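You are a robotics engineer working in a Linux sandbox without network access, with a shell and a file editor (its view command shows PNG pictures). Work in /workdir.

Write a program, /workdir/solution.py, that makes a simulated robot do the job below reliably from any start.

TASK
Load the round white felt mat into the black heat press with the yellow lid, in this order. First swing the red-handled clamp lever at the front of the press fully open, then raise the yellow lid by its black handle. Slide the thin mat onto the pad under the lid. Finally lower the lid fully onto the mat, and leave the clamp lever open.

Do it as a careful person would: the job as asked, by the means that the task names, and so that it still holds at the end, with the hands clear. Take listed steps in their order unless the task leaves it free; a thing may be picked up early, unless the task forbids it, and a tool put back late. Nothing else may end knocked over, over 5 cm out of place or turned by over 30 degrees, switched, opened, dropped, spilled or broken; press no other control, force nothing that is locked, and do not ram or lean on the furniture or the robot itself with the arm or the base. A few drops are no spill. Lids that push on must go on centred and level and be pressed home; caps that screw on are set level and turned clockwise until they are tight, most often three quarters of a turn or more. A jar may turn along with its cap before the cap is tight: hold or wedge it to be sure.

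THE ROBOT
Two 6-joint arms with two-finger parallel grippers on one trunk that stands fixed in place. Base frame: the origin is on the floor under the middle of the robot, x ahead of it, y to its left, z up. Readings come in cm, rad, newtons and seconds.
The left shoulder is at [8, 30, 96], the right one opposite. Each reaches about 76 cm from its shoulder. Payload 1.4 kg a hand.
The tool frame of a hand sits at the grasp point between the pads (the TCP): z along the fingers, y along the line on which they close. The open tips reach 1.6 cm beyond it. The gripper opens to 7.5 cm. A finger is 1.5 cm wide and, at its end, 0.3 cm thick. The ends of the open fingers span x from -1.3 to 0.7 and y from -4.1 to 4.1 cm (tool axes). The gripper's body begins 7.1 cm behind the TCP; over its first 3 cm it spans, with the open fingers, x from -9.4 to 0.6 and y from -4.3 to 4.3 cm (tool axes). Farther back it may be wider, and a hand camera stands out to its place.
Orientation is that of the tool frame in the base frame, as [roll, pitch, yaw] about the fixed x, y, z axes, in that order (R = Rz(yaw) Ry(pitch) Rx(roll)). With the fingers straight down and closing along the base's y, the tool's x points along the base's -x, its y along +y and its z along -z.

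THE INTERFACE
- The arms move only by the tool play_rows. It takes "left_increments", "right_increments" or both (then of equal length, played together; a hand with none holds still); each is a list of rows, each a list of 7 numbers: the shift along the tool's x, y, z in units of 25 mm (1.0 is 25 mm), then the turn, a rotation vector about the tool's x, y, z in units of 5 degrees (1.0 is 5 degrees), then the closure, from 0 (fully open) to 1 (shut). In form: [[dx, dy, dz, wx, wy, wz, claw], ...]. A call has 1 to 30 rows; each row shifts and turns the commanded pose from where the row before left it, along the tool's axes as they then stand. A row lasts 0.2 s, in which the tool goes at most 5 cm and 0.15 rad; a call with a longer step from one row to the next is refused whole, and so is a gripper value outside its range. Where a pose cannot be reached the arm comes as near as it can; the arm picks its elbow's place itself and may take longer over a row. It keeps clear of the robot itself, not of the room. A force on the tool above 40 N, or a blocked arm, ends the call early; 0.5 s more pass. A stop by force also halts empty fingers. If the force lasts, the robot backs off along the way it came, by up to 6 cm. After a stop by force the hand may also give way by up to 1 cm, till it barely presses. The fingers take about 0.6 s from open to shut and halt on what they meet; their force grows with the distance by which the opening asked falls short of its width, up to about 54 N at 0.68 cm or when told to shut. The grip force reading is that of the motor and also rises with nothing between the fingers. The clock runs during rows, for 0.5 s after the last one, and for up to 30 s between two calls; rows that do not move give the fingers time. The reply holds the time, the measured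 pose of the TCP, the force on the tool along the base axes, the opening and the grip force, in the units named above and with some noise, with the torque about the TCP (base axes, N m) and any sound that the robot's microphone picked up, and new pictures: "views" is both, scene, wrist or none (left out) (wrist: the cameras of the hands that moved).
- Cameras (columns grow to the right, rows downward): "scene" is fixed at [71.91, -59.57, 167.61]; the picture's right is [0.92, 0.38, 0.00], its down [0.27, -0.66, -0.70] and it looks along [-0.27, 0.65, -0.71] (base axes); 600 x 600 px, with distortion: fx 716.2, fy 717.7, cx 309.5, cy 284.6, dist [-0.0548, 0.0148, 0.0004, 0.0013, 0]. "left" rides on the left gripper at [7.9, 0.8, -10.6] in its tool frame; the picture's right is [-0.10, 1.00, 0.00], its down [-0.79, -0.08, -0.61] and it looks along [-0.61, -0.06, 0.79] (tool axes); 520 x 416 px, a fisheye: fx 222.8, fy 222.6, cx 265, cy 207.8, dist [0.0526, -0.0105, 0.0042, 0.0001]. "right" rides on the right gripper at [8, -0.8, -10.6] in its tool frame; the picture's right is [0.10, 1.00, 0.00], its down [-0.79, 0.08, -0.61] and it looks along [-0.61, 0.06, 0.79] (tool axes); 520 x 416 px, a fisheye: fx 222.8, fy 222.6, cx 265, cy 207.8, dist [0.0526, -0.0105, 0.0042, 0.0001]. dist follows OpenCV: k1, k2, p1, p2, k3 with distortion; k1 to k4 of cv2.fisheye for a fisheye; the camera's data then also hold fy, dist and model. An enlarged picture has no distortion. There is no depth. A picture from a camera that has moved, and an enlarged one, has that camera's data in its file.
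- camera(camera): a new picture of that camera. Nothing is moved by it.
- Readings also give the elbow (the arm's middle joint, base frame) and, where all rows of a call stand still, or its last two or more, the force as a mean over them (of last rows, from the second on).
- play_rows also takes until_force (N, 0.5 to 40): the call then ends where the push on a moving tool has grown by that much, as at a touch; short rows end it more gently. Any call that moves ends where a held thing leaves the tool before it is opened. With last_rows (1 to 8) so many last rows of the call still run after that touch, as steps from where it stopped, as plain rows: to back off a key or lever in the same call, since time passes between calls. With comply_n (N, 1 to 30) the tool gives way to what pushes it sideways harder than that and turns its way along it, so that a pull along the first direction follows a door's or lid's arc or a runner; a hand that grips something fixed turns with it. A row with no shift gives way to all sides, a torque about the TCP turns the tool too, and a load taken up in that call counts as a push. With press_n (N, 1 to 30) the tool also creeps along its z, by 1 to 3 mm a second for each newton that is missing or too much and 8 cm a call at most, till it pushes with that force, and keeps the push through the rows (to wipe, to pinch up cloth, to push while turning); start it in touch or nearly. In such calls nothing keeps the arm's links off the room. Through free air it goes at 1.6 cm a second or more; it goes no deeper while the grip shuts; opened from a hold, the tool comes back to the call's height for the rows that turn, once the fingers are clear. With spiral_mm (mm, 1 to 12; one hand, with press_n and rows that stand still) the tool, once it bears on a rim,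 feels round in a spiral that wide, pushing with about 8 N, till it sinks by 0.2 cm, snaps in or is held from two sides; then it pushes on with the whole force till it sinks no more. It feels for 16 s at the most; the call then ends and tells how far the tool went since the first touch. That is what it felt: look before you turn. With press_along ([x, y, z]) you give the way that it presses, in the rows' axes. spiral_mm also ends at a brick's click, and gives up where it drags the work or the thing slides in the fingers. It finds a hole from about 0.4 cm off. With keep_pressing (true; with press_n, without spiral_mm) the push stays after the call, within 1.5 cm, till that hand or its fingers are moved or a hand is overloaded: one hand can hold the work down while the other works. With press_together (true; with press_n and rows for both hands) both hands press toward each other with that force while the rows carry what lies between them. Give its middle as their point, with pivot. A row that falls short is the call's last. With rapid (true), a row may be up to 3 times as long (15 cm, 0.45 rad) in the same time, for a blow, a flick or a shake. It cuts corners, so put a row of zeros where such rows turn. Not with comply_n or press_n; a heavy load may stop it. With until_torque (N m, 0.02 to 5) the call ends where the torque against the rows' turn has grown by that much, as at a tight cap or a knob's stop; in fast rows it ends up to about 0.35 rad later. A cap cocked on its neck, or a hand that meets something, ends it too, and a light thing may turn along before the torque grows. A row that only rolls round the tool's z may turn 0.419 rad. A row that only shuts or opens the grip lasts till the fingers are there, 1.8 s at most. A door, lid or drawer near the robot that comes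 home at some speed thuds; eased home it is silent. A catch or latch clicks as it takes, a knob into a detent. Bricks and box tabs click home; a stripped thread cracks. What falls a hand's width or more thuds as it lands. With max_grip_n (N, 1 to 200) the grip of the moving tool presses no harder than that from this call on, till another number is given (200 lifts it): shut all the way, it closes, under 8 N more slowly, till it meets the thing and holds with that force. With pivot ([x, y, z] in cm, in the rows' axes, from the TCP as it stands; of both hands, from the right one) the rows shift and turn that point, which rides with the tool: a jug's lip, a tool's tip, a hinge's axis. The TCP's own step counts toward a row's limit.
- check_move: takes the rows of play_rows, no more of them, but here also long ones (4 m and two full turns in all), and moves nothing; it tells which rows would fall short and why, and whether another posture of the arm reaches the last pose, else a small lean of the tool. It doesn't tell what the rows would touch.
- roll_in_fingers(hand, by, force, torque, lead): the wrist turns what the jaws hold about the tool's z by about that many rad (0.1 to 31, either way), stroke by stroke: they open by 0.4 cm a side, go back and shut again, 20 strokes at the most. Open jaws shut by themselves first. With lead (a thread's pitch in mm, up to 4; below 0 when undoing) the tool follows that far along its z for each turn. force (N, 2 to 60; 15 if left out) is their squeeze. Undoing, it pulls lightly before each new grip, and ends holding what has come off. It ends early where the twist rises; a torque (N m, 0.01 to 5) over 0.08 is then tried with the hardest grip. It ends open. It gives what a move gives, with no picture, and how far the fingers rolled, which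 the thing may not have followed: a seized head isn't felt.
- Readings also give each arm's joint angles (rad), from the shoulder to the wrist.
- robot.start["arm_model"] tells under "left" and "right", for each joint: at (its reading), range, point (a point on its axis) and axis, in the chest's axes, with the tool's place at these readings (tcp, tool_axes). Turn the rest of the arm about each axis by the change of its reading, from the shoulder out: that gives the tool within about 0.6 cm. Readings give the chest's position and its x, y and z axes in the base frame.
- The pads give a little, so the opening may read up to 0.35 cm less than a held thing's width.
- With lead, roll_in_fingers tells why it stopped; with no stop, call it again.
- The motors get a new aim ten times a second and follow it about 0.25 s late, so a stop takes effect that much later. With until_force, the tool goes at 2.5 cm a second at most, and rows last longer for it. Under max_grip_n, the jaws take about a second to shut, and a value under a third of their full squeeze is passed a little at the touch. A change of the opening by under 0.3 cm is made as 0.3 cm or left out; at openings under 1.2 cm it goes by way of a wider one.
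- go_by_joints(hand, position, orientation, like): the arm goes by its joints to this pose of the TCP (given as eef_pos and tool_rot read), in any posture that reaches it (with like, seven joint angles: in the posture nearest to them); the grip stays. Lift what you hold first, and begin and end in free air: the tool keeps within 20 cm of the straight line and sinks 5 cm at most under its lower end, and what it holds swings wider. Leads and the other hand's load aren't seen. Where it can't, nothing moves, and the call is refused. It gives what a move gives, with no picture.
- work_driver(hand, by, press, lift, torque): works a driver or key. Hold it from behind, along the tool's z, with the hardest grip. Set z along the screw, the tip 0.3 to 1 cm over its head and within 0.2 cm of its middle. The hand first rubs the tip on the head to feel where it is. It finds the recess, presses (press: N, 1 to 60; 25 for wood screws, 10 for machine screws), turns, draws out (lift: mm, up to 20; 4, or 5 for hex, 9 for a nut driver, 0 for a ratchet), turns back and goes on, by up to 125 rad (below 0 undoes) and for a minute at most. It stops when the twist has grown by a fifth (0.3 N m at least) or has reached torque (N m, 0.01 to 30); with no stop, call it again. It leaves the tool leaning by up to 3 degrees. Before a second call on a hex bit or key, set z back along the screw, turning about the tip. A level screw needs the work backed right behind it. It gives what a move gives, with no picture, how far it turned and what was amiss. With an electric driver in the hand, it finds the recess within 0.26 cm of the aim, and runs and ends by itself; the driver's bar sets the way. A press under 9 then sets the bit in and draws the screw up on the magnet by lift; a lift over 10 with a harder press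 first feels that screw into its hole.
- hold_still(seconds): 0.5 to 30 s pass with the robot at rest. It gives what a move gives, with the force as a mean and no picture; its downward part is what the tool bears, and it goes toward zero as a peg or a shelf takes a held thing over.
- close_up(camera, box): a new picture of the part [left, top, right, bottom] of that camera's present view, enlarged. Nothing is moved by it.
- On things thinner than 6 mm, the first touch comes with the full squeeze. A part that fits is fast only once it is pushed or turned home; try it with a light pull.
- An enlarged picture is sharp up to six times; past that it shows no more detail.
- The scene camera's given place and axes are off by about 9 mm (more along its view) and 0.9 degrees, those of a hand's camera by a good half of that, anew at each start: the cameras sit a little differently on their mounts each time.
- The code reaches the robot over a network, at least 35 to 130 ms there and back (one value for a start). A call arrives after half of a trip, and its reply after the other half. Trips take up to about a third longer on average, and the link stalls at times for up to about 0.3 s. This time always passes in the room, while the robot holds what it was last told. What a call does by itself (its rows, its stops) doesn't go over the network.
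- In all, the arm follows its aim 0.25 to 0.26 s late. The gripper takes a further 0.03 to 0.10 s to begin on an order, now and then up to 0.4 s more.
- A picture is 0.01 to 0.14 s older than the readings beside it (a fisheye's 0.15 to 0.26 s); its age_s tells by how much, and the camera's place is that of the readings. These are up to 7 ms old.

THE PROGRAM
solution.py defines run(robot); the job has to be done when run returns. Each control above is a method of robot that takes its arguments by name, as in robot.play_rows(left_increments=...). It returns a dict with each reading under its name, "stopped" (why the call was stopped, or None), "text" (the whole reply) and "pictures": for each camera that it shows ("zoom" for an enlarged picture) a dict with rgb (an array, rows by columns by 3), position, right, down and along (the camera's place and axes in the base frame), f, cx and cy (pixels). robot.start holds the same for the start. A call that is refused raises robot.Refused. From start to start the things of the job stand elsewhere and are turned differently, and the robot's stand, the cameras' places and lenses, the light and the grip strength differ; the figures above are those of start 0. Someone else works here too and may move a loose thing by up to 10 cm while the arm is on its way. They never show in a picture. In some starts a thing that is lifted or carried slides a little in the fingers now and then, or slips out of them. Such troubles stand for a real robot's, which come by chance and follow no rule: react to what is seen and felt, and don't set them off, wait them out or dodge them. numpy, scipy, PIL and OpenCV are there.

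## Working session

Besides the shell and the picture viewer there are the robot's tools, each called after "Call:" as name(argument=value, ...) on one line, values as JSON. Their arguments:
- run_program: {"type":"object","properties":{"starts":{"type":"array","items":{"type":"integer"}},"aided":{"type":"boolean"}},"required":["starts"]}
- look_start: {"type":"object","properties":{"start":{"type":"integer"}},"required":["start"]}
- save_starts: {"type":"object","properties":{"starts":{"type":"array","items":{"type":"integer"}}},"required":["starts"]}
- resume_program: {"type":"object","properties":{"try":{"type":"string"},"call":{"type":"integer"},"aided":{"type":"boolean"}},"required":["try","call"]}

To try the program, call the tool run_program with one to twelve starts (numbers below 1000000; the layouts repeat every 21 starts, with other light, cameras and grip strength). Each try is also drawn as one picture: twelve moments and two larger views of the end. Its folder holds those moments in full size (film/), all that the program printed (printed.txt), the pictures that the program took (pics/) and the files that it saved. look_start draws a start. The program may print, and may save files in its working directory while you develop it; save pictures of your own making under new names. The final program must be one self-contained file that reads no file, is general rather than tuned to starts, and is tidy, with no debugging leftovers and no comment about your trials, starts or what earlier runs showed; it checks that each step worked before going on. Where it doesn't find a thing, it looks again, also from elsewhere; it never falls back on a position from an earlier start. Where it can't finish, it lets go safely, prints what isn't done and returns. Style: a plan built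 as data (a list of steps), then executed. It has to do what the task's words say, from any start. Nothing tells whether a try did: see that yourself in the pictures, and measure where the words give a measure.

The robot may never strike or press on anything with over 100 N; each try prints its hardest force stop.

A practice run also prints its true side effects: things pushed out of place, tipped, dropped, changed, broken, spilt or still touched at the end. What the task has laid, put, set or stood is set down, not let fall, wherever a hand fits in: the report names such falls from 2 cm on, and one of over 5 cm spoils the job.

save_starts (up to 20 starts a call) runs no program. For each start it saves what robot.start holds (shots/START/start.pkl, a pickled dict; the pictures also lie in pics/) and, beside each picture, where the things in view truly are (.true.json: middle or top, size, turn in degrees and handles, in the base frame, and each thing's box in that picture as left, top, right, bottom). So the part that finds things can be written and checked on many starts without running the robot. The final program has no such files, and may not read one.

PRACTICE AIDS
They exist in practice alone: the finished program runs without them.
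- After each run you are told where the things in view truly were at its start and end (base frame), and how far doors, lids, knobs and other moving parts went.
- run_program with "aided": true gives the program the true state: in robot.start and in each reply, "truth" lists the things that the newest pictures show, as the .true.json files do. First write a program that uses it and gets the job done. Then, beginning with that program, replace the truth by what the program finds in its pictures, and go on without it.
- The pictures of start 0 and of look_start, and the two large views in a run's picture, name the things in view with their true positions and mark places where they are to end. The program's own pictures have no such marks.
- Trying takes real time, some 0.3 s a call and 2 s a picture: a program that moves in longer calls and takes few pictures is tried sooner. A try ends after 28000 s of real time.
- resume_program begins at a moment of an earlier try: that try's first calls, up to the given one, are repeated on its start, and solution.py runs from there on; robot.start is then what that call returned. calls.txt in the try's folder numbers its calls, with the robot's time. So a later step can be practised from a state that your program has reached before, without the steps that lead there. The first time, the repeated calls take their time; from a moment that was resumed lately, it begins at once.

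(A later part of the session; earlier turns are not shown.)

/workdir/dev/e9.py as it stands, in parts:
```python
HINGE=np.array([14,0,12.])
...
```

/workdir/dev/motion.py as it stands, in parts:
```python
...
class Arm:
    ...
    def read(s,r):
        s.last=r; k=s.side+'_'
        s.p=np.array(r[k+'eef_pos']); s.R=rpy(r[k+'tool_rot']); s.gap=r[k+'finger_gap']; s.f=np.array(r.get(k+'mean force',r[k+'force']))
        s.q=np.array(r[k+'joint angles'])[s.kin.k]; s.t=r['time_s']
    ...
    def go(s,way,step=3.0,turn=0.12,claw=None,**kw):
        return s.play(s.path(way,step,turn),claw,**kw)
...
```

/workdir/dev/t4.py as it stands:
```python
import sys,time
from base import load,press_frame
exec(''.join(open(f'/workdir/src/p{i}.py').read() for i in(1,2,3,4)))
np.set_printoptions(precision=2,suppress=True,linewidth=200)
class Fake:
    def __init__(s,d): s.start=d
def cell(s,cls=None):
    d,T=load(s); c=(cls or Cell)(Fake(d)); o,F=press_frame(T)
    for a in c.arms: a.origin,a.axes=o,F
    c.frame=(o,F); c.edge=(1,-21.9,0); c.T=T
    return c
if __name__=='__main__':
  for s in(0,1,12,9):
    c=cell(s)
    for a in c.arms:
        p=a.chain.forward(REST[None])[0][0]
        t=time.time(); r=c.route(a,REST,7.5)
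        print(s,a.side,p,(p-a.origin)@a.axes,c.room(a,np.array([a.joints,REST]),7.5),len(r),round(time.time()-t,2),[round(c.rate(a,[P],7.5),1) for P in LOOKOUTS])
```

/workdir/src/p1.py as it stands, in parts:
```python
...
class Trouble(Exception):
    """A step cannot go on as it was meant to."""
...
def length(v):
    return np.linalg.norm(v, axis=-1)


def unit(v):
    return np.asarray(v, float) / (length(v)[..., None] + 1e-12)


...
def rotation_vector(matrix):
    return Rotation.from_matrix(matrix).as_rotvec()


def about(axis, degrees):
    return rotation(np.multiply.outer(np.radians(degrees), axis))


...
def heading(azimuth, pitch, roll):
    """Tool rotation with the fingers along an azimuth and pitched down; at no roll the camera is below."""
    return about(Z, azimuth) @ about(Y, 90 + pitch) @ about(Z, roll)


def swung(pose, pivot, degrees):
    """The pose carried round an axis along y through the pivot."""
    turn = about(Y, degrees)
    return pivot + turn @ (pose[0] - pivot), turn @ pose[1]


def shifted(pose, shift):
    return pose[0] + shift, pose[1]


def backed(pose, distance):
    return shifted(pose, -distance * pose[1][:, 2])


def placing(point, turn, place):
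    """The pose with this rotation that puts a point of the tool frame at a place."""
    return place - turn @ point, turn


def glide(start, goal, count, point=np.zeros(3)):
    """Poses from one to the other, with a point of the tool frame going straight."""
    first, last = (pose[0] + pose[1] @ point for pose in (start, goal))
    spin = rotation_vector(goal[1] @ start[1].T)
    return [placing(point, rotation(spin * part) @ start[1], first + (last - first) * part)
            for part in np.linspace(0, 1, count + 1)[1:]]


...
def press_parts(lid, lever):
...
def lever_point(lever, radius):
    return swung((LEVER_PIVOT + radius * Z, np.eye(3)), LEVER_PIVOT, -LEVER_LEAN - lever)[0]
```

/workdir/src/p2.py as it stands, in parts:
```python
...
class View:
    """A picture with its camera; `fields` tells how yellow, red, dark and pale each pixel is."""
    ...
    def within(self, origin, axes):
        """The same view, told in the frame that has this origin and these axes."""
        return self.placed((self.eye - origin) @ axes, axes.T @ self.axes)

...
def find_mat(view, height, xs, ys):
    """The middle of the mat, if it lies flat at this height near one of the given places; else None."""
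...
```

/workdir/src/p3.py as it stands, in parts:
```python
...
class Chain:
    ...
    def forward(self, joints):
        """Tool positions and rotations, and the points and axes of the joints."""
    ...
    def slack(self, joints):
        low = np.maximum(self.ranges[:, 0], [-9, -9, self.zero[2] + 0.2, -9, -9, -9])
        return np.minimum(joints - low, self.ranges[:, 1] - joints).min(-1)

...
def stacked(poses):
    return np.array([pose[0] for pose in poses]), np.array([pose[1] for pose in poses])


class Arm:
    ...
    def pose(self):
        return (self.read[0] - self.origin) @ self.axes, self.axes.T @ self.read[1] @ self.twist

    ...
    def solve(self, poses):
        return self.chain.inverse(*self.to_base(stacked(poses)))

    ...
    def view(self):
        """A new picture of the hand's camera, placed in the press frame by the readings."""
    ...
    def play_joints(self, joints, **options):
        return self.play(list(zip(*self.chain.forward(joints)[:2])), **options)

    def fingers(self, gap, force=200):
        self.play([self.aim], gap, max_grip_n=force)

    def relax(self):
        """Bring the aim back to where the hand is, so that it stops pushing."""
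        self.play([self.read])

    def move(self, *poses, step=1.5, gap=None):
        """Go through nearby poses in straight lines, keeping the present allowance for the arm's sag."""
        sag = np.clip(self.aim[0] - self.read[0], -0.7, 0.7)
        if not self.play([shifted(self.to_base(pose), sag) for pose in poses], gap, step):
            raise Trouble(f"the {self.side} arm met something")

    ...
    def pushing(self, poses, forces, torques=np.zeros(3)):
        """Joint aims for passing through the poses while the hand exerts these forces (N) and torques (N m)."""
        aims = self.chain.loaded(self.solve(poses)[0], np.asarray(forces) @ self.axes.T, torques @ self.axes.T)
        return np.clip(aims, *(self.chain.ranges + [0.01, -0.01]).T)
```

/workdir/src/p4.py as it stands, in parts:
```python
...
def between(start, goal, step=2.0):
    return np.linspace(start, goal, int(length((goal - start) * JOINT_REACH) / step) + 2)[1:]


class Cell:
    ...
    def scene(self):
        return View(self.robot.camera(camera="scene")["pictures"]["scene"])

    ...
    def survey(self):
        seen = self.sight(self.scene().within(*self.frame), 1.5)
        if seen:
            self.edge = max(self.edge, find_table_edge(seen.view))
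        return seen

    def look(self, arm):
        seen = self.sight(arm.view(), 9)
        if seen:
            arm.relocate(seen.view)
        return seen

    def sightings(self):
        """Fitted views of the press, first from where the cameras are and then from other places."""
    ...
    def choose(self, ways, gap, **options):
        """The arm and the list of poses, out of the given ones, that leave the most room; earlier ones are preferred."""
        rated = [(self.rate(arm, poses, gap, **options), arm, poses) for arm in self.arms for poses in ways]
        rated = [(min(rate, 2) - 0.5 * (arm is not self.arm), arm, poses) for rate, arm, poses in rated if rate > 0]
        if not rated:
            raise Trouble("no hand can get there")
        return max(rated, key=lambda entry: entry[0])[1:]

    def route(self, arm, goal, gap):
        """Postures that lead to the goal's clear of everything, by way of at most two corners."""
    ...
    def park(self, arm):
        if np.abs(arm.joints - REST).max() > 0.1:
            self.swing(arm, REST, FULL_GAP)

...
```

```bash
cd /workdir/dev; cat > t6.py <<'E'
from t4 import *
G=[]
for az in(45,52,60,68,75):
  for pitch,z,depth in((0,13.4,1.0),(-10,13.9,.5),(-15,14.2,.3)):
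    G.append((('post',az,pitch),(np.array([HANDLE_X,HANDLE_HALF,z])+depth*heading(-az,pitch,0)[:,2],heading(-az,pitch,0))))
for az in(0,15,30,45,60):
  for pitch in(-40,-30,-20,-10,0,10):
    for sg in(1,-1):
      z=heading(-az,pitch,0)[:,2]; y=sg*unit(np.cross(z,Y)); R=np.column_stack([np.cross(y,z),y,z])
      G.append((('bar',az,pitch,sg),(np.array([HANDLE_X,2.0,17.2])+0.5*z,R)))
angles=np.arange(30,66,5.)
parts=[press_parts(a,65) for a in angles]
for s in(0,1,12,9):
    c=cell(s); c.lever=65
    print('start',s)
    for a in c.arms:
        for name,g in G:
            poses=[swung(g,HINGE,x) for x in angles]; q,sl=a.solve(poses)
            if (sl>0.06)[-3:].sum()<1: continue
            r=np.array([p[0] for p in poses])-HINGE; r[:,1]=0; f=np.cross(Y,r)/length(r)[:,None]**2*410
            aims=a.pushing(poses,f,1.5*Y); P,R=a.chain.forward(aims)[:2]; P0,R0=a.chain.forward(q)[:2]
            bend=length(P-P0); ang=np.degrees(length(rotation_vector(R@R0.transpose(0,2,1))))
            room=np.array([c.room(a,q[i:i+1],5.2,touch=('handle',),parts=parts[i])[0] for i in range(len(angles))])
            if room[-3]<0.5: continue
            qb,slb=a.solve([backed(p,5) for p in poses]); rb=np.array([c.room(a,qb[i:i+1],5.2,parts=parts[i])[0] for i in range(len(angles))])
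            txt=' '.join('  -  ' if sl[i]<0.06 else '%2d%s%s%s'%(bend[i],'c' if room[i]<0.5 else '.','a' if a.chain.slack(aims[i])<0.015 else '.','b' if slb[i]<0.06 or rb[i]<0.7 else '.') for i in range(len(angles)))
            print(a.side[0],'%-22s'%(name,),txt,'ang %d room %.1f'%(ang[sl>.06].max(),room[-3]),q[-2])
E
python3 t6.py
```

```text
start 0
l ('post', 52, -15)      16... 16... 16... 15... 14... 13...   -     -   ang 27 room 1.5 [0.47 1.   0.24 0.74 1.83 0.95]
l ('post', 60, -10)      17... 17... 16... 15... 15... 14... 13...   -   ang 27 room 1.4 [0.43 0.82 0.65 0.45 1.64 0.95]
l ('post', 60, -15)      17... 17... 16... 15... 14... 14... 13... 12... ang 27 room 1.4 [0.44 0.74 0.82 0.31 1.73 0.95]
l ('post', 68, 0)        18... 17... 16... 16... 15... 14... 13..b   -   ang 27 room 1.2 [0.37 0.89 0.55 0.46 1.36 0.94]
l ('post', 68, -10)      18... 17... 16... 16... 15... 14... 13..b 12c.b ang 27 room 1.3 [0.4  0.71 0.94 0.15 1.54 0.96]
l ('post', 68, -15)      17... 17... 16... 15... 15... 14... 13..b 13c.b ang 27 room 1.4 [0.42 0.67 1.05 0.04 1.63 0.97]
l ('post', 75, 0)        18... 17... 16... 15... 14... 14..b 13..b 12c.b ang 26 room 1.2 [0.35 0.81 0.81 0.19 1.27 0.96]
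l ('post', 75, -10)      18... 17... 16... 15... 15... 14..b 13c.b 13c.b ang 26 room 1.3 [ 0.38  0.68  1.09 -0.06  1.45  0.99]
l ('post', 75, -15)      17... 17... 16... 15... 15... 14..b 13c.b 13c.b ang 26 room 1.3 [ 0.39  0.65  1.18 -0.17  1.54  0.99]
start 1
l ('post', 60, -10)      18... 17... 16... 15... 15... 14...   -     -   ang 27 room 1.4 [0.34 1.04 0.24 0.64 1.56 0.92]
l ('post', 60, -15)      17... 17... 16... 15... 14... 14... 13...   -   ang 27 room 1.5 [0.35 0.9  0.54 0.42 1.64 0.92]
l ('post', 68, -10)      18... 17... 16... 15... 15... 14... 13..b   -   ang 26 room 1.3 [0.31 0.85 0.7  0.26 1.45 0.94]
l ('post', 68, -15)      17... 17... 16... 15... 15... 14... 13..b 12c.b ang 26 room 1.4 [0.33 0.78 0.86 0.12 1.54 0.95]
l ('post', 75, 0)        18... 17... 16... 15... 14... 13..b   -     -   ang 25 room 1.2 [0.26 1.07 0.31 0.44 1.19 0.94]
l ('post', 75, -10)      18... 17... 16... 15... 14... 14..b 13c.b 12c.b ang 26 room 1.3 [0.29 0.8  0.88 0.02 1.36 0.98]
l ('post', 75, -15)      17... 17... 16... 15... 14... 14..b 13c.b 13c.b ang 26 room 1.3 [ 0.31  0.75  1.01 -0.1   1.45  0.99]
start 12
l ('post', 45, -10)      15... 15... 14... 14... 13... 12...   -     -   ang 26 room 1.5 [0.35 0.95 0.24 0.93 1.73 0.89]
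l ('post', 45, -15)      15... 15... 14... 13... 13... 12...   -     -   ang 25 room 1.5 [0.37 0.9  0.34 0.83 1.81 0.89]
l ('post', 52, -10)      16... 15... 15... 14... 13... 12... 12...   -   ang 26 room 1.4 [0.32 0.77 0.64 0.62 1.63 0.89]
l ('post', 52, -15)      15... 15... 14... 14... 13... 12... 12...   -   ang 26 room 1.5 [0.34 0.68 0.83 0.46 1.72 0.89]
l ('post', 60, 0)        17... 16... 15... 14... 13... 12... 11...   -   ang 26 room 1.3 [0.26 0.85 0.53 0.65 1.35 0.88]
l ('post', 60, -10)      16... 16... 15... 14... 13... 12... 12... 11..b ang 26 room 1.4 [0.29 0.64 0.95 0.32 1.52 0.9 ]
l ('post', 60, -15)      16... 15... 15... 14... 13... 12... 12... 11..b ang 26 room 1.4 [0.31 0.59 1.07 0.2  1.6  0.91]
l ('post', 68, 0)        17... 16... 15... 14... 13... 12... 11..b 11..b ang 25 room 1.2 [0.24 0.73 0.85 0.34 1.24 0.9 ]
l ('post', 68, -10)      16... 16... 15... 14... 13... 12... 12..b 11c.b ang 25 room 1.3 [0.26 0.59 1.14 0.08 1.41 0.93]
l ('post', 68, -15)      16... 15... 15... 14... 13... 12... 12..b 11c.b ang 25 room 1.4 [ 0.28  0.55  1.24 -0.03  1.49  0.94]
l ('post', 75, 0)        16... 15... 15... 14... 13... 12..b 11..b 11c.b ang 24 room 1.2 [0.21 0.69 1.01 0.12 1.15 0.93]
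l ('post', 75, -10)      16... 15... 15... 14... 13... 12..b 12c.b 11c.b ang 25 room 1.3 [ 0.24  0.58  1.25 -0.12  1.31  0.97]
l ('post', 75, -15)      16... 15... 15... 14... 13... 12..b 12c.b 11c.b ang 25 room 1.3 [ 0.26  0.55  1.34 -0.23  1.4   0.98]
start 9
r ('post', 45, 0)         9...  8...  7...  6...  5...  4..b   -     -   ang 14 room 1.3 [-0.1   0.9   0.24  1.39  2.3  -0.12]
r ('post', 45, -10)       9...  8...  7...  6...  6...  5...  4...   -   ang 14 room 1.5 [-0.09  0.66  0.69  0.96  2.27 -0.26]
r ('post', 45, -15)       8...  8...  7...  7...  6...  5...  4...   -   ang 14 room 1.5 [-0.09  0.53  0.95  0.72  2.25 -0.33]
r ('post', 52, 0)         8...  7...  6...  5...  4...  3..b   -     -   ang 12 room 1.3 [-0.08  0.93  0.24  1.37  2.44 -0.1 ]
r ('post', 52, -10)       8...  7...  6...  6...  5...  4...  3...   -   ang 12 room 1.4 [-0.06  0.65  0.77  0.87  2.41 -0.28]
r ('post', 52, -15)       7...  7...  6...  6...  5...  4...  4...  3... ang 12 room 1.5 [-0.06  0.53  1.02  0.62  2.39 -0.37]
r ('post', 60, 0)         6...  6...  5...  4...  4...  3..b   -     -   ang 9 room 1.3 [-0.05  0.96  0.24  1.35  2.59 -0.08]
r ('post', 60, -10)       6...  6...  5...  5...  4...  3...  3...   -   ang 10 room 1.4 [-0.03  0.65  0.85  0.74  2.57 -0.33]
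r ('post', 60, -15)       6...  6...  6...  5...  4...  4...  3...  3... ang 10 room 1.4 [-0.03  0.54  1.09  0.47  2.54 -0.45]
r ('post', 68, 0)         5...  5...  4...  4...  3...  2..b   -     -   ang 7 room 1.2 [-0.03  1.    0.24  1.32  2.74 -0.07]
r ('post', 68, -10)       5...  5...  5...  4...  4...  3...  3..b   -   ang 8 room 1.3 [-0.01  0.65  0.94  0.57  2.71 -0.42]
r ('post', 68, -15)       6...  5...  5...  4...  4...  3...  3..b  3c.b ang 9 room 1.4 [-0.01  0.55  1.17  0.27  2.67 -0.58]
r ('post', 75, -10)       5...  5...  4...  4...  3...  3..b  3c.b  3c.b ang 9 room 1.3 [ 0.    0.66  1.04  0.32  2.83 -0.57]
r ('post', 75, -15)       5...  5...  5...  4...  4...  3..b  3c.b  3c.b ang 11 room 1.3 [ 0.01  0.57  1.25 -0.01  2.78 -0.76]
r ('bar', 0, -10, -1)    10...  9...  8...  7...  6...  5...   -     -   ang 18 room 1.0 [-0.37  0.84  0.24  1.4   1.34 -1.86]
r ('bar', 15, -10, 1)     8...  8...  7...  6...  5...  4...   -     -   ang 14 room 0.6 [-0.46  0.85  0.24  1.31  1.52  1.23]
r ('bar', 15, -10, -1)   10...  9...  8...  7...  6...  5...   -     -   ang 18 room 0.9 [-0.28  0.85  0.24  1.31  1.64 -1.78]
r ('bar', 30, -10, -1)    9...  8...  7...  7...  6...  5...  5...   -   ang 15 room 0.8 [-0.2   0.69  0.66  1.    1.95 -1.73]
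r ('bar', 30, 0, -1)      9...  8...  7...  6...  5...  5...   -     -   ang 15 room 1.3 [-0.19  0.89  0.24  1.4   1.99 -1.75]
r ('bar', 45, -10, -1)    7..b  7..b  6..b  5..b  5..b  4..b  4..b   -   ang 11 room 0.7 [-0.14  0.68  0.8   0.81  2.24 -1.7 ]
r ('bar', 45, 0, 1)      10...  9...  8...  7...  6...  5..b   -     -   ang 16 room 1.6 [-0.27  0.85  0.24  1.34  2.2   1.28]
r ('bar', 45, 0, -1)      7...  6...  6...  5...  4...  4...   -     -   ang 11 room 1.3 [-0.13  0.95  0.24  1.32  2.29 -1.72]
r ('bar', 60, 0, 1)       8...  7...  7...  6...  5...  4...   -     -   ang 14 room 1.4 [-0.19  0.89  0.24  1.25  2.5   1.29]
r ('bar', 60, 0, -1)      5..b  5..b  4..b  4..b  3..b  3..b   -     -   ang 9 room 1.3 [-0.09  1.03  0.24  1.22  2.57 -1.72]
```

```bash
cd /workdir; cat > src/p5.py <<'E'

# ---------------------------------------------------------------- the steps

LID_GOAL, LID_ENOUGH = 57.0, 51.0
LIFT_MOMENT, LOWER_MOMENT = 5.8, -1.2           # N m that move the lid on its stiff hinge
LIFT_COUPLE = 1.5                               # N m of that which the wrist gives as a twist
HANDLE_GAP = 5.2
# Grips from the side on an upright of the handle, with the lid shut.
HANDLE_GRIPS = [placing(-depth * Z, heading(-side * azimuth, pitch, 0), np.array([HANDLE_X, side * HANDLE_HALF, height]))
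                for side in (1, -1) for azimuth in (60, 68, 52, 45, 75)
                for pitch, height, depth in ((0, 13.4, 1.0), (-10, 13.9, 0.5), (-15, 14.2, 0.4))]

FINGERTIP = np.array([0.65, 0.0, 1.6])          # between the corners of the fingers that touch a surface first
SLIDE_GAP, SLIDE_PRESS, SLIDE_PUSH = 3.0, 6.0, 2.5
INSET = 4.2                                     # of the mat's middle from the table's edge, for taking it
PINCH_GAP = 5.1
PINCH_PLACE, PINCH_HEADING = np.array([-6.5, 3.0, 0.25]), (-50, 40, -110)
HELD_AT = np.array([2.8, 0.0, 7.8])             # the mat's middle in the tool frame
CARRY_HEIGHT = 10.3
CENTRED = 0.5


def hinge_push(poses, moment, couple):
    """The forces and the torque with which a hand in these poses puts a moment on the lid."""
    arms = (stacked(poses)[0] - HINGE) * [1, 0, 1] / 100
    return np.cross(Y, arms) / length(arms)[:, None] ** 2 * (moment - couple), couple * Y


class Job(Cell):
    """The actions of the job and their checks."""

    def __init__(self, robot):
        super().__init__(robot)
        self.mat = None                         # where its middle was last seen
        self.held = None                        # its middle in the tool frame while it is in the fingers
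        self.lifted = []                        # the poses by which it left the table

    def let_go(self, arm, gap, away):
        arm.relax()
        arm.fingers(gap)
        arm.move(shifted(arm.pose, away))

    # -- the press

    def search_views(self):
        yield View(self.robot.start["pictures"]["scene"])
        for bend in (0.0, 0.6, -0.6):
            for arm in self.arms:
                arm.play_joints(between(arm.joints, REST + bend * np.eye(6)[4]))
            yield self.scene()
            yield from (arm.view() for arm in self.arms)

    def locate_press(self):
        self.frame = next(filter(None, map(find_press, self.search_views())), None)
        if self.frame is None:
            raise Trouble("the press is not to be seen")
        for arm in self.arms:
            arm.origin, arm.axes = self.frame
        for arm in self.arms:
            self.park(arm)
            self.look(arm)
        self.survey()

    def press_is_located(self):
        return any(self.sightings())

    def open_lever(self):
        ways = [[(lever_point(angle, 12.5), heading(0, pitch - 0.2 * angle, 0))
                 for angle in np.linspace(self.lever, LEVER_TRAVEL + 7, 15)] for pitch in (50, 40, 60)]
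        arm, poses = self.choose([[shifted(way[0], [-4, 0, 5])] + way for way in ways], 2.0, touch=["lever"])
        self.approach(arm, poses[0], FULL_GAP)
        arm.go(poses[1])
        arm.fingers(0, 15)
        if not 1.4 < arm.gap < 2.7:
            raise Trouble("the lever is not in the fingers")
        arm.move(*poses[2:])
        self.lever = LEVER_TRAVEL
        self.let_go(arm, HANDLE_GAP, [-4, 0, 6])

    def lever_is_open(self):
        seen = next((seen for seen in self.sightings() if seen.lever_fit > 0.4), None)
        return seen is not None and seen.lever > LEVER_TRAVEL - 4

    def stroke_end(self, arm, grip, angles, parts):
        """How many of the lid's angles the arm can pass with this grip and then let go, and how well."""
        poses = [swung(grip, HINGE, angle) for angle in angles]
        joints, slack = arm.solve(poses)
        clear, clear_slack = arm.solve([backed(pose, 5) for pose in poses])
        aims = arm.pushing(poses, *self.lid_push(poses, angles[-1]))
        count, worst, best = 0, 1.0, 0.0
        for i, there in enumerate(parts):
            worst = min(worst, 10 * (slack[i] - JOINT_MARGIN), 10 * arm.chain.slack(aims[i]) - 0.15)
            if worst > 0:
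                worst = min(worst, self.room(arm, joints[[i]], HANDLE_GAP, ["handle"], parts=there)[0] - 0.4)
            if worst <= 0:
                break
            if clear_slack[i] > JOINT_MARGIN and self.room(arm, clear[[i]], HANDLE_GAP, parts=there)[0] > 0.5:
                count, best = i + 1, worst
            elif i == 0:
                break
        return count, best

    def lid_push(self, poses, goal):
        return hinge_push(poses, *((LIFT_MOMENT, LIFT_COUPLE) if goal > self.lid else (LOWER_MOMENT, 0.0)))

    def plan_stroke(self, goal):
        """An arm, a grip and the angles through which they take the lid toward the goal."""
        angles = np.linspace(self.lid, goal, int(abs(goal - self.lid) / 2.5) + 2)
        parts = [press_parts(angle, self.lever) for angle in angles]
        for least in (5, 2):
            for arm in self.arms:
                ends = [(*self.stroke_end(arm, grip, angles, parts), grip) for grip in HANDLE_GRIPS]
                count, _, grip = max(ends, key=lambda end: end[0] + 4 * min(end[1], 0.6))
                if count >= min(least, len(angles)):
                    return arm, grip, angles[:count]
        raise Trouble("no hand can take the lid's handle")

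    def stroke(self, goal):
        arm, grip, angles = self.plan_stroke(goal)
        self.approach(arm, backed(swung(grip, HINGE, self.lid), 5), HANDLE_GAP)
        start = self.lid
        arm.go(swung(grip, HINGE, start))
        arm.fingers(0)
        if not 1.3 < arm.gap < 2.8:
            raise Trouble("the lid's handle is not in the fingers")
        angles = np.concatenate([np.full(3, start), np.linspace(start, angles[-1], len(angles))])
        poses = [swung(grip, HINGE, angle) for angle in angles]
        forces, torque = self.lid_push(poses, goal)
        shares = np.minimum(np.arange(1, len(poses) + 1) / 4, 1)[:, None]
        aims = arm.pushing(poses, shares * forces, shares * torque)
        if arm.play_joints(aims, step=1.2) and angles[-1] == 0:
            arm.play_joints(arm.pushing(poses[-1:], 2.2 * forces[-1:]), step=0.7)
        before, after = swung(grip, HINGE, 0)[0] - HINGE, arm.pose[0] - HINGE
        self.lid = float(np.clip(np.degrees(np.arctan2(after[2], -after[0]) - np.arctan2(before[2], -before[0])), 0, LID_TRAVEL))
        self.let_go(arm, HANDLE_GAP, -5 * arm.pose[1][:, 2])

    def lid_angle(self):
        return next((seen.lid for seen in self.sightings() if seen.lid_fit > 0.45), np.nan)

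    def raise_lid(self):
        self.stroke(LID_GOAL)

    def lid_is_up(self):
        return self.lid_angle() > LID_ENOUGH

    def lower_lid(self):
        self.stroke(0.0)

    def lid_is_down(self):
        return self.lid_angle() < 1.5

    # -- the mat

    def mat_in(self, view):
        place = find_mat(view, PAD_TOP, np.arange(-9, 10), np.arange(-10, 11)) if self.lid > 30 else None
        return find_mat(view, 0, np.arange(-26, 16), np.arange(-40, 41)) if place is None else place

    def locate_mat(self):
        places = (self.mat_in(seen.view) for seen in self.sightings())
        self.mat = next((place for place in places if place is not None), None)
        if self.mat is None:
            raise Trouble("the mat is not to be seen")
        return self.mat

    def mat_nearby(self, arm):
        """Look for the mat from close by, where the press shows too poorly to place the camera by."""
        near = np.arange(-12, 13)
        place = find_mat(arm.view(), self.mat[2] - MAT_THICKNESS, self.mat[0] + near, self.mat[1] + near)
        if place is None or length(place - self.mat) > 2.5:
            raise Trouble("the mat is no longer where it was")
        shift, self.mat = place - self.mat, place
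        return shift

    def slide_mat(self, goal):
        """Set the fingertips on the mat and draw it along till its middle is over the goal."""
        ways = []
        for lead, (azimuth, pitch) in itertools.product((0, 1.5, 3), SLIDE_HEADINGS):
            first, last = (placing(FINGERTIP, heading(azimuth, pitch, 0), place - lead * X)
                           for place in (self.mat, np.append(goal, self.mat[2])))
            ways.append([backed(first, 7), first, last, backed(shifted(last, 1.5 * Z), 5)])
        arm, (over, first, last, clear) = self.choose(ways, SLIDE_GAP, touch=["table", "pad"])
        self.approach(arm, over, SLIDE_GAP)
        first = shifted(first, self.mat_nearby(arm))
        arm.go(shifted(first, 1.2 * Z))
        first = shifted(first, self.mat_nearby(arm))
        arm.go(shifted(first, 0.7 * Z))

        def fingertip():
            return (arm.pose[0] + arm.pose[1] @ FINGERTIP) * [1, 1, 0]

        def push(poses, force):
            if not arm.play_joints(arm.pushing(poses, force), step=0.7):
                raise Trouble("the mat does not slide")

        down, way = -SLIDE_PRESS * Z, last[0] - first[0]
        push([first], down)
        end, lead = fingertip() + way, np.zeros(3)
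        push(glide(first, last, 6), down + SLIDE_PUSH * unit(way))
        for _ in range(4):
            miss = end - fingertip()
            if not 0.2 < length(miss) < 4:
                break
            lead = lead + miss
            push([shifted(last, lead)], down + SLIDE_PUSH * unit(way))
        here = placing(FINGERTIP, last[1], fingertip() + self.mat[2] * Z)
        push([here, here, shifted(here, 1.5 * Z)], np.outer([1, 0, 0], down))
        arm.move(clear)

    def edge_at(self, y):
        fit, x, slope = self.edge
        if fit < 0.45:
            raise Trouble("the table's edge is not to be seen")
        return x + slope * y

    def draw_mat_to_edge(self):
        self.locate_mat()
        y = np.sign(self.mat[1]) * np.clip(abs(self.mat[1]), 25, 29)
        self.slide_mat([self.edge_at(y) + INSET, y])

    def mat_overhangs(self):
        x, y, z = self.locate_mat()
        return z > 1 or abs(x - self.edge_at(y) - INSET) < 1.0 and 23 < abs(y) < 31

    def ways_to_pad(self, start, held, side):
        """Ways on which the held mat is levelled and goes in over the pad, the fingers staying outside it."""
        for (entry, azimuth), pitch in itertools.product(((45, 60), (45, 45), (30, 45), (60, 75)), (10, 13)):
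            outer, inner = (heading(-side * angle, pitch, -90 * side) for angle in (entry, azimuth))
            outside = placing(held, outer, np.array([-9, side * 25, CARRY_HEIGHT]))
            tip = side * (inner @ (1.6 * Z - held))[1] - 0.8 * abs(inner[1, 0])
            inside = placing(held, inner, np.array([0, side * (PAD_HALF + 0.7 - tip), CARRY_HEIGHT]))
            down = shifted(inside, (BASE_TOP + 1.7 - inside[0][2]) * Z)
            if tip > 4:
                yield glide(start, outside, 5, held) + glide(outside, inside, 5, held) + [down, backed(down, 5)]

    def take_mat(self):
        side, (azimuth, pitch, roll) = np.sign(self.mat[1]), PINCH_HEADING
        table = Box("table", [self.edge_at(self.mat[1]), -100, -3], [100, 100, 0])
        options = []
        for arm, turn in itertools.product(self.arms, (0, 12, -12, 24)):
            spin = about(Z, side * turn)
            pinch = (self.mat - MAT_THICKNESS / 2 * Z + spin @ (PINCH_PLACE * [1, side, 1]),
                     spin @ heading(side * azimuth, pitch, side * roll))
            before = shifted(backed(pinch, 3), 2 * Z)
            poses = [shifted(before, 6 * Z), before, pinch] + [shifted(pinch, step) for step in LIFT_PATH]
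            onward = max(self.rate(arm, way, 2.2, touch=["base", "pad"]) for way in self.ways_to_pad(poses[-1], HELD_AT, side))
            rate = min(self.rate(arm, poses, PINCH_GAP, touch=["table"], table=table), onward)
            options.append((min(rate, 1) - abs(turn) / 100 - 0.3 * (arm is not self.arms[0]), rate, arm, poses))
        _, rate, arm, poses = max(options, key=lambda option: option[0])
        if rate <= 0:
            raise Trouble("no hand can take the mat")
        self.approach(arm, poses[0], PINCH_GAP)
        shift = self.mat_nearby(arm)
        arm.go(shifted(poses[1], shift))
        shift = shift + self.mat_nearby(arm)
        self.lifted = [shifted(pose, shift) for pose in poses[2:]]
        arm.go(self.lifted[0], step=1.0)
        arm.fingers(0, 12)
        self.held = HELD_AT
        arm.move(*self.lifted[1:], step=1.0)
        arm.fingers(0)

    def mat_is_held(self):
        if not 0.1 < self.arm.gap < 0.8:
            self.held = None
        return self.held is not None

    def lay_mat_on_pad(self):
        arm, side = self.arm, np.sign(self.mat[1])

        def best_way():
            return max(self.ways_to_pad(arm.pose, self.held, side),
                       key=lambda way: min(self.rate(arm, way, 2.2, touch=["base", "pad"]), 1))

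        way = best_way()
        arm.go(*way[:5])
        self.look(arm)
        seen = self.survey()
        if seen:
            position, turn = arm.pose
            near = np.arange(-4, 5)
            place = find_mat(seen.view.within(position, turn[:, [2, 0, 1]]), -MAT_THICKNESS, self.held[2] + near, self.held[0] + near)
            self.held = self.held if place is None else place[[1, 2, 0]]
        way = best_way()
        arm.go(*way[4:8])
        self.look(arm)
        inside, down, clear = way[-3:]
        arm.go(inside)
        tilt = np.sqrt(1 - inside[1][2, 1] ** 2)
        arm.go(shifted(inside, (PAD_TOP + MAT_THICKNESS + MAT_RADIUS * tilt - CARRY_HEIGHT) * Z), step=0.7)
        arm.fingers(2.2)
        self.held = None
        arm.move(down, step=0.7)
        arm.move(clear, shifted(clear, 6 * Z), step=1.0)

    def mat_is_on_pad(self):
        return self.locate_mat()[2] > 1

    def centre_mat(self):
        self.slide_mat([0.0, 0.0])

    def mat_is_centred(self):
        return self.mat_is_on_pad() and length(self.mat[:2]) < CENTRED

    # -- the end

    def fold_arms(self):
        for arm in self.arms:
            self.park(arm)


SLIDE_HEADINGS = [(0, 68), (0, 55), (-25, 60), (25, 60), (0, 45), (-25, 45), (25, 45), (-50, 50)]
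LIFT_PATH = np.array([[0.7, 0, 3], [2.1, 0, 6], [4.2, 0, 9], [7.0, 0, 12]])
E
cat > dev/t7.py <<'E'
from t4 import *
exec(open('/workdir/src/p5.py').read())
class Stop(Exception): pass
def name(g): 
    z=g[1][:,2]; return (round(np.degrees(np.arctan2(z[1],z[0]))),round(np.degrees(-np.arcsin(z[2]))))
for s in(0,1,12,9):
    c=cell(s,Job); c.lever=0; print('start',s)
    def approach(arm,pose,gap):
        q=arm.solve([pose])[0][0]; t=time.time(); arm.joints=REST.copy(); r=c.route(arm,q,gap)
        print('   ',arm.side,pose[0],name(pose),q,'route',len(r),round(time.time()-t,2)); raise Stop
    c.approach=approach
    def attempt(f,*a):
        t=time.time()
        try: f(*a)
        except Stop: pass
        except Trouble as e: print('    TROUBLE',e)
    attempt(c.open_lever); c.lever=65
    for goal in(57,0):
        while abs(c.lid-goal)>6:
            t=time.time(); arm,g,an=c.plan_stroke(goal); print('  stroke',arm.side,name(g),an[0].round(),an[-1].round(),round(time.time()-t,1)); attempt(c.stroke,goal); c.lid=an[-1]-(2 if goal else 0)
    for l in(52,60,62,64):
        c.lid=l
        try: arm,g,an=c.plan_stroke(0); print('  close from',l,arm.side,name(g),an[-1].round())
        except Trouble as e: print('  close from',l,e)
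    c.lid=55
    for m in([-3,23,.3],[-13,27,.3],[3,24,.3]):
        c.mat=np.array(m); attempt(c.slide_mat,[-17.7,26])
    c.mat=np.array([-17.7,26,.3]); attempt(c.take_mat)
    for m in([0,5,7.5],[2,0,7.5],[-1,-1,7.5]):
        c.mat=np.array(m); attempt(c.slide_mat,[0,0])
E
cd dev; python3 t7.py
```

```text
start 0
    right [-19.31   0.    24.24] (0, 50) [ 0.08  0.48  1.07  1.03  1.14 -0.58] route 20 0.01
  stroke right (-60, 0) 0.0 37.0 0.1
    right [-10.    10.41  13.4 ] (-60, 0) [ 0.72  0.62  2.08 -1.13  2.55 -0.  ] route 27 0.45
  stroke right (-60, -15) 35.0 47.0 0.1
    right [-5.22 10.8  26.78] (-57, 4) [ 0.74  0.51  1.56 -0.38  2.52 -0.43] route 24 0.24
  stroke left (-60, -10) 45.0 57.0 0.2
    left [-2.24 10.79 30.  ] (-61, 13) [ 0.58  0.43  1.43 -0.05  1.86  0.75] route 21 0.2
  stroke left (-68, 0) 55.0 0.0 0.3
    left [ 1.67 10.66 32.05] (-77, 18) [0.39 0.54 1.14 0.21 1.41 0.87] route 22 0.21
  close from 52 left (-60, 0) 0.0
  close from 60 left (-60, -10) 7.0
  close from 62 left (-60, -10) 7.0
  close from 64 left (-60, -15) 10.0
    right [-5.62 23.    8.52] (0, 68) [ 0.7   0.94  0.83  0.99  1.54 -0.08] route 28 0.01
    right [-15.62  27.     8.52] (0, 68) [ 0.77  0.48  1.61  0.67  1.57 -0.01] route 20 0.01
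    right [-2.9  24.    7.72] (0, 55) [ 0.71  0.81  1.17  0.55  1.53 -0.06] route 25 0.01
    right [-24.51  32.32  10.33] (-62, 40) [ 1.32  0.51  1.79  0.9   2.44 -0.28] route 26 0.01
    right [-8.09  7.38 14.04] (-25, 45) [0.42 0.56 1.42 0.38 1.62 0.05] route 20 0.01
    TROUBLE no hand can get there
    right [-9.09  1.38 14.04] (-25, 45) [ 0.29  0.62  1.32  0.42  1.53 -0.04] route 21 0.01
start 1
    right [-19.31   0.    24.24] (0, 50) [ 0.15  0.7   0.72  1.13  1.18 -0.51] route 24 0.01
  stroke right (-60, 0) 0.0 30.0 0.1
    right [-10.    10.41  13.4 ] (-60, 0) [ 0.73  0.75  1.82 -1.    2.56  0.  ] route 28 0.45
  stroke right (-60, -15) 28.0 40.0 0.1
    right [-6.97 10.8  24.17] (-57, 0) [ 0.75  0.67  1.5  -0.6   2.53 -0.42] route 26 0.23
  stroke left (-60, -15) 38.0 57.0 0.2
    left [-4.48 10.8  27.69] (-57, 5) [ 0.56  0.45  1.6  -0.38  1.91  0.6 ] route 21 0.01
  stroke left (-68, -10) 55.0 0.0 0.3
    left [ 1.35 11.06 32.02] (-69, 12) [ 0.34  0.52  1.26 -0.01  1.5   0.87] route 22 0.2
  close from 52 left (-68, 0) 0.0
  close from 60 left (-60, -15) 10.0
  close from 62 no hand can take the lid's handle
  close from 64 no hand can take the lid's handle
    right [-7.4  23.    7.72] (0, 55) [ 0.7   0.84  1.12  0.57  1.52 -0.07] route 26 0.01
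    right [-15.62  27.     8.52] (0, 68) [ 0.77  0.68  1.3   0.78  1.57 -0.01] route 24 0.01
    left [-2.9  24.    7.72] (0, 55) [0.52 0.82 1.11 1.03 2.16 1.25] route 25 0.01
    right [-25.68  30.76  10.33] (-50, 40) [ 1.25  0.43  1.92  0.52  2.41 -0.7 ] route 25 0.01
    TROUBLE no hand can get there
    TROUBLE no hand can get there
    TROUBLE no hand can get there
start 12
    right [-19.31   0.    24.24] (0, 50) [ 0.24  0.52  1.02  0.98  1.23 -0.43] route 20 0.01
  stroke right (-60, 0) 0.0 30.0 0.1
    right [-10.    10.41  13.4 ] (-60, 0) [ 0.84  0.75  1.82 -1.    2.67 -0.  ] route 29 0.46
  stroke right (-60, -15) 28.0 40.0 0.1
    right [-6.97 10.8  24.17] (-57, 0) [ 0.85  0.67  1.49 -0.6   2.63 -0.42] route 28 0.45
  stroke left (-60, 0) 38.0 57.0 0.3
    left [-4.07 10.41 27.86] (-66, 18) [ 0.46  0.32  1.59 -0.02  1.67  0.62] route 18 0.01
  stroke left (-60, 0) 55.0 0.0 0.4
    left [ 1.38 10.41 32.46] (-72, 24) [0.29 0.49 1.1  0.41 1.41 0.82] route 21 0.2
  close from 52 left (-60, 0) 0.0
  close from 60 left (-60, 0) 0.0
  close from 62 left (-60, -10) 7.0
  close from 64 left (-60, -10) 7.0
    right [-7.4  23.    7.72] (0, 55) [0.79 0.83 1.14 0.56 1.58 0.01] route 26 0.01
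    right [-15.62  27.     8.52] (0, 68) [0.88 0.69 1.28 0.79 1.61 0.09] route 25 0.01
    left [-2.9  24.    7.72] (0, 55) [0.48 0.61 1.47 0.86 2.15 1.21] route 21 0.01
    right [-24.51  32.32  10.33] (-62, 40) [ 1.36  0.77  1.34  1.13  2.44 -0.21] route 30 0.01
    right [-8.09  7.38 14.04] (-25, 45) [0.55 0.7  1.18 0.48 1.71 0.14] route 23 0.01
    TROUBLE no hand can get there
    right [-9.09  1.38 14.04] (-25, 45) [0.43 0.74 1.13 0.49 1.63 0.06] route 23 0.01
start 9
    right [-19.31   0.    24.24] (0, 50) [-0.87 -0.01  1.67  0.99  1.06 -0.74] route 18 0.19
  stroke right (-68, 0) 0.0 52.0 0.2
    right [-9.5  10.66 13.4 ] (-68, 0) [ 0.1   0.39  2.54 -1.36  2.86 -0.  ] route 23 0.22
  stroke right (-60, -10) 50.0 57.0 0.1
    right [-0.69 10.79 31.28] (-62, 15) [ 0.06  0.3   1.45  0.42  2.65 -0.22] route 18 0.2
  stroke right (-52, -10) 55.0 10.0 0.3
    right [ 0.73 10.44 32.9 ] (-58, 23) [ 0.02  0.38  1.16  0.73  2.48 -0.2 ] route 19 0.2
  stroke right (-60, 0) 10.0 0.0 0.1
    right [-9.43 10.41 17.37] (-60, 5) [ 0.06  0.08  2.52 -0.84  2.68  0.02] route 17 0.01
  close from 52 right (-60, 0) 0.0
  close from 60 right (-52, -10) 10.0
  close from 62 right (-60, -10) 12.0
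  close from 64 right (-52, -15) 15.0
    right [-5.62 23.    8.52] (0, 68) [ 0.    0.37  1.77  0.62  1.57 -0.  ] route 15 0.0
    right [-15.62  27.     8.52] (0, 68) [0.14 0.02 2.19 0.55 1.62 0.13] route 10 0.0
    right [-1.73 27.85  7.31] (-50, 50) [0.26 0.51 1.67 0.62 2.19 1.02] route 18 0.01
    right [-25.68  30.76  10.33] (-50, 40) [0.96 0.21 2.24 1.   2.4  0.04] route 19 0.01
    right [-8.09  7.38 14.04] (-25, 45) [-0.38  0.05  2.09  0.21  1.61  0.04] route 13 0.0
    TROUBLE no hand can get there
    right [-9.09  1.38 14.04] (-25, 45) [-0.55  0.12  2.02  0.22  1.49 -0.08] route 15 0.01
```

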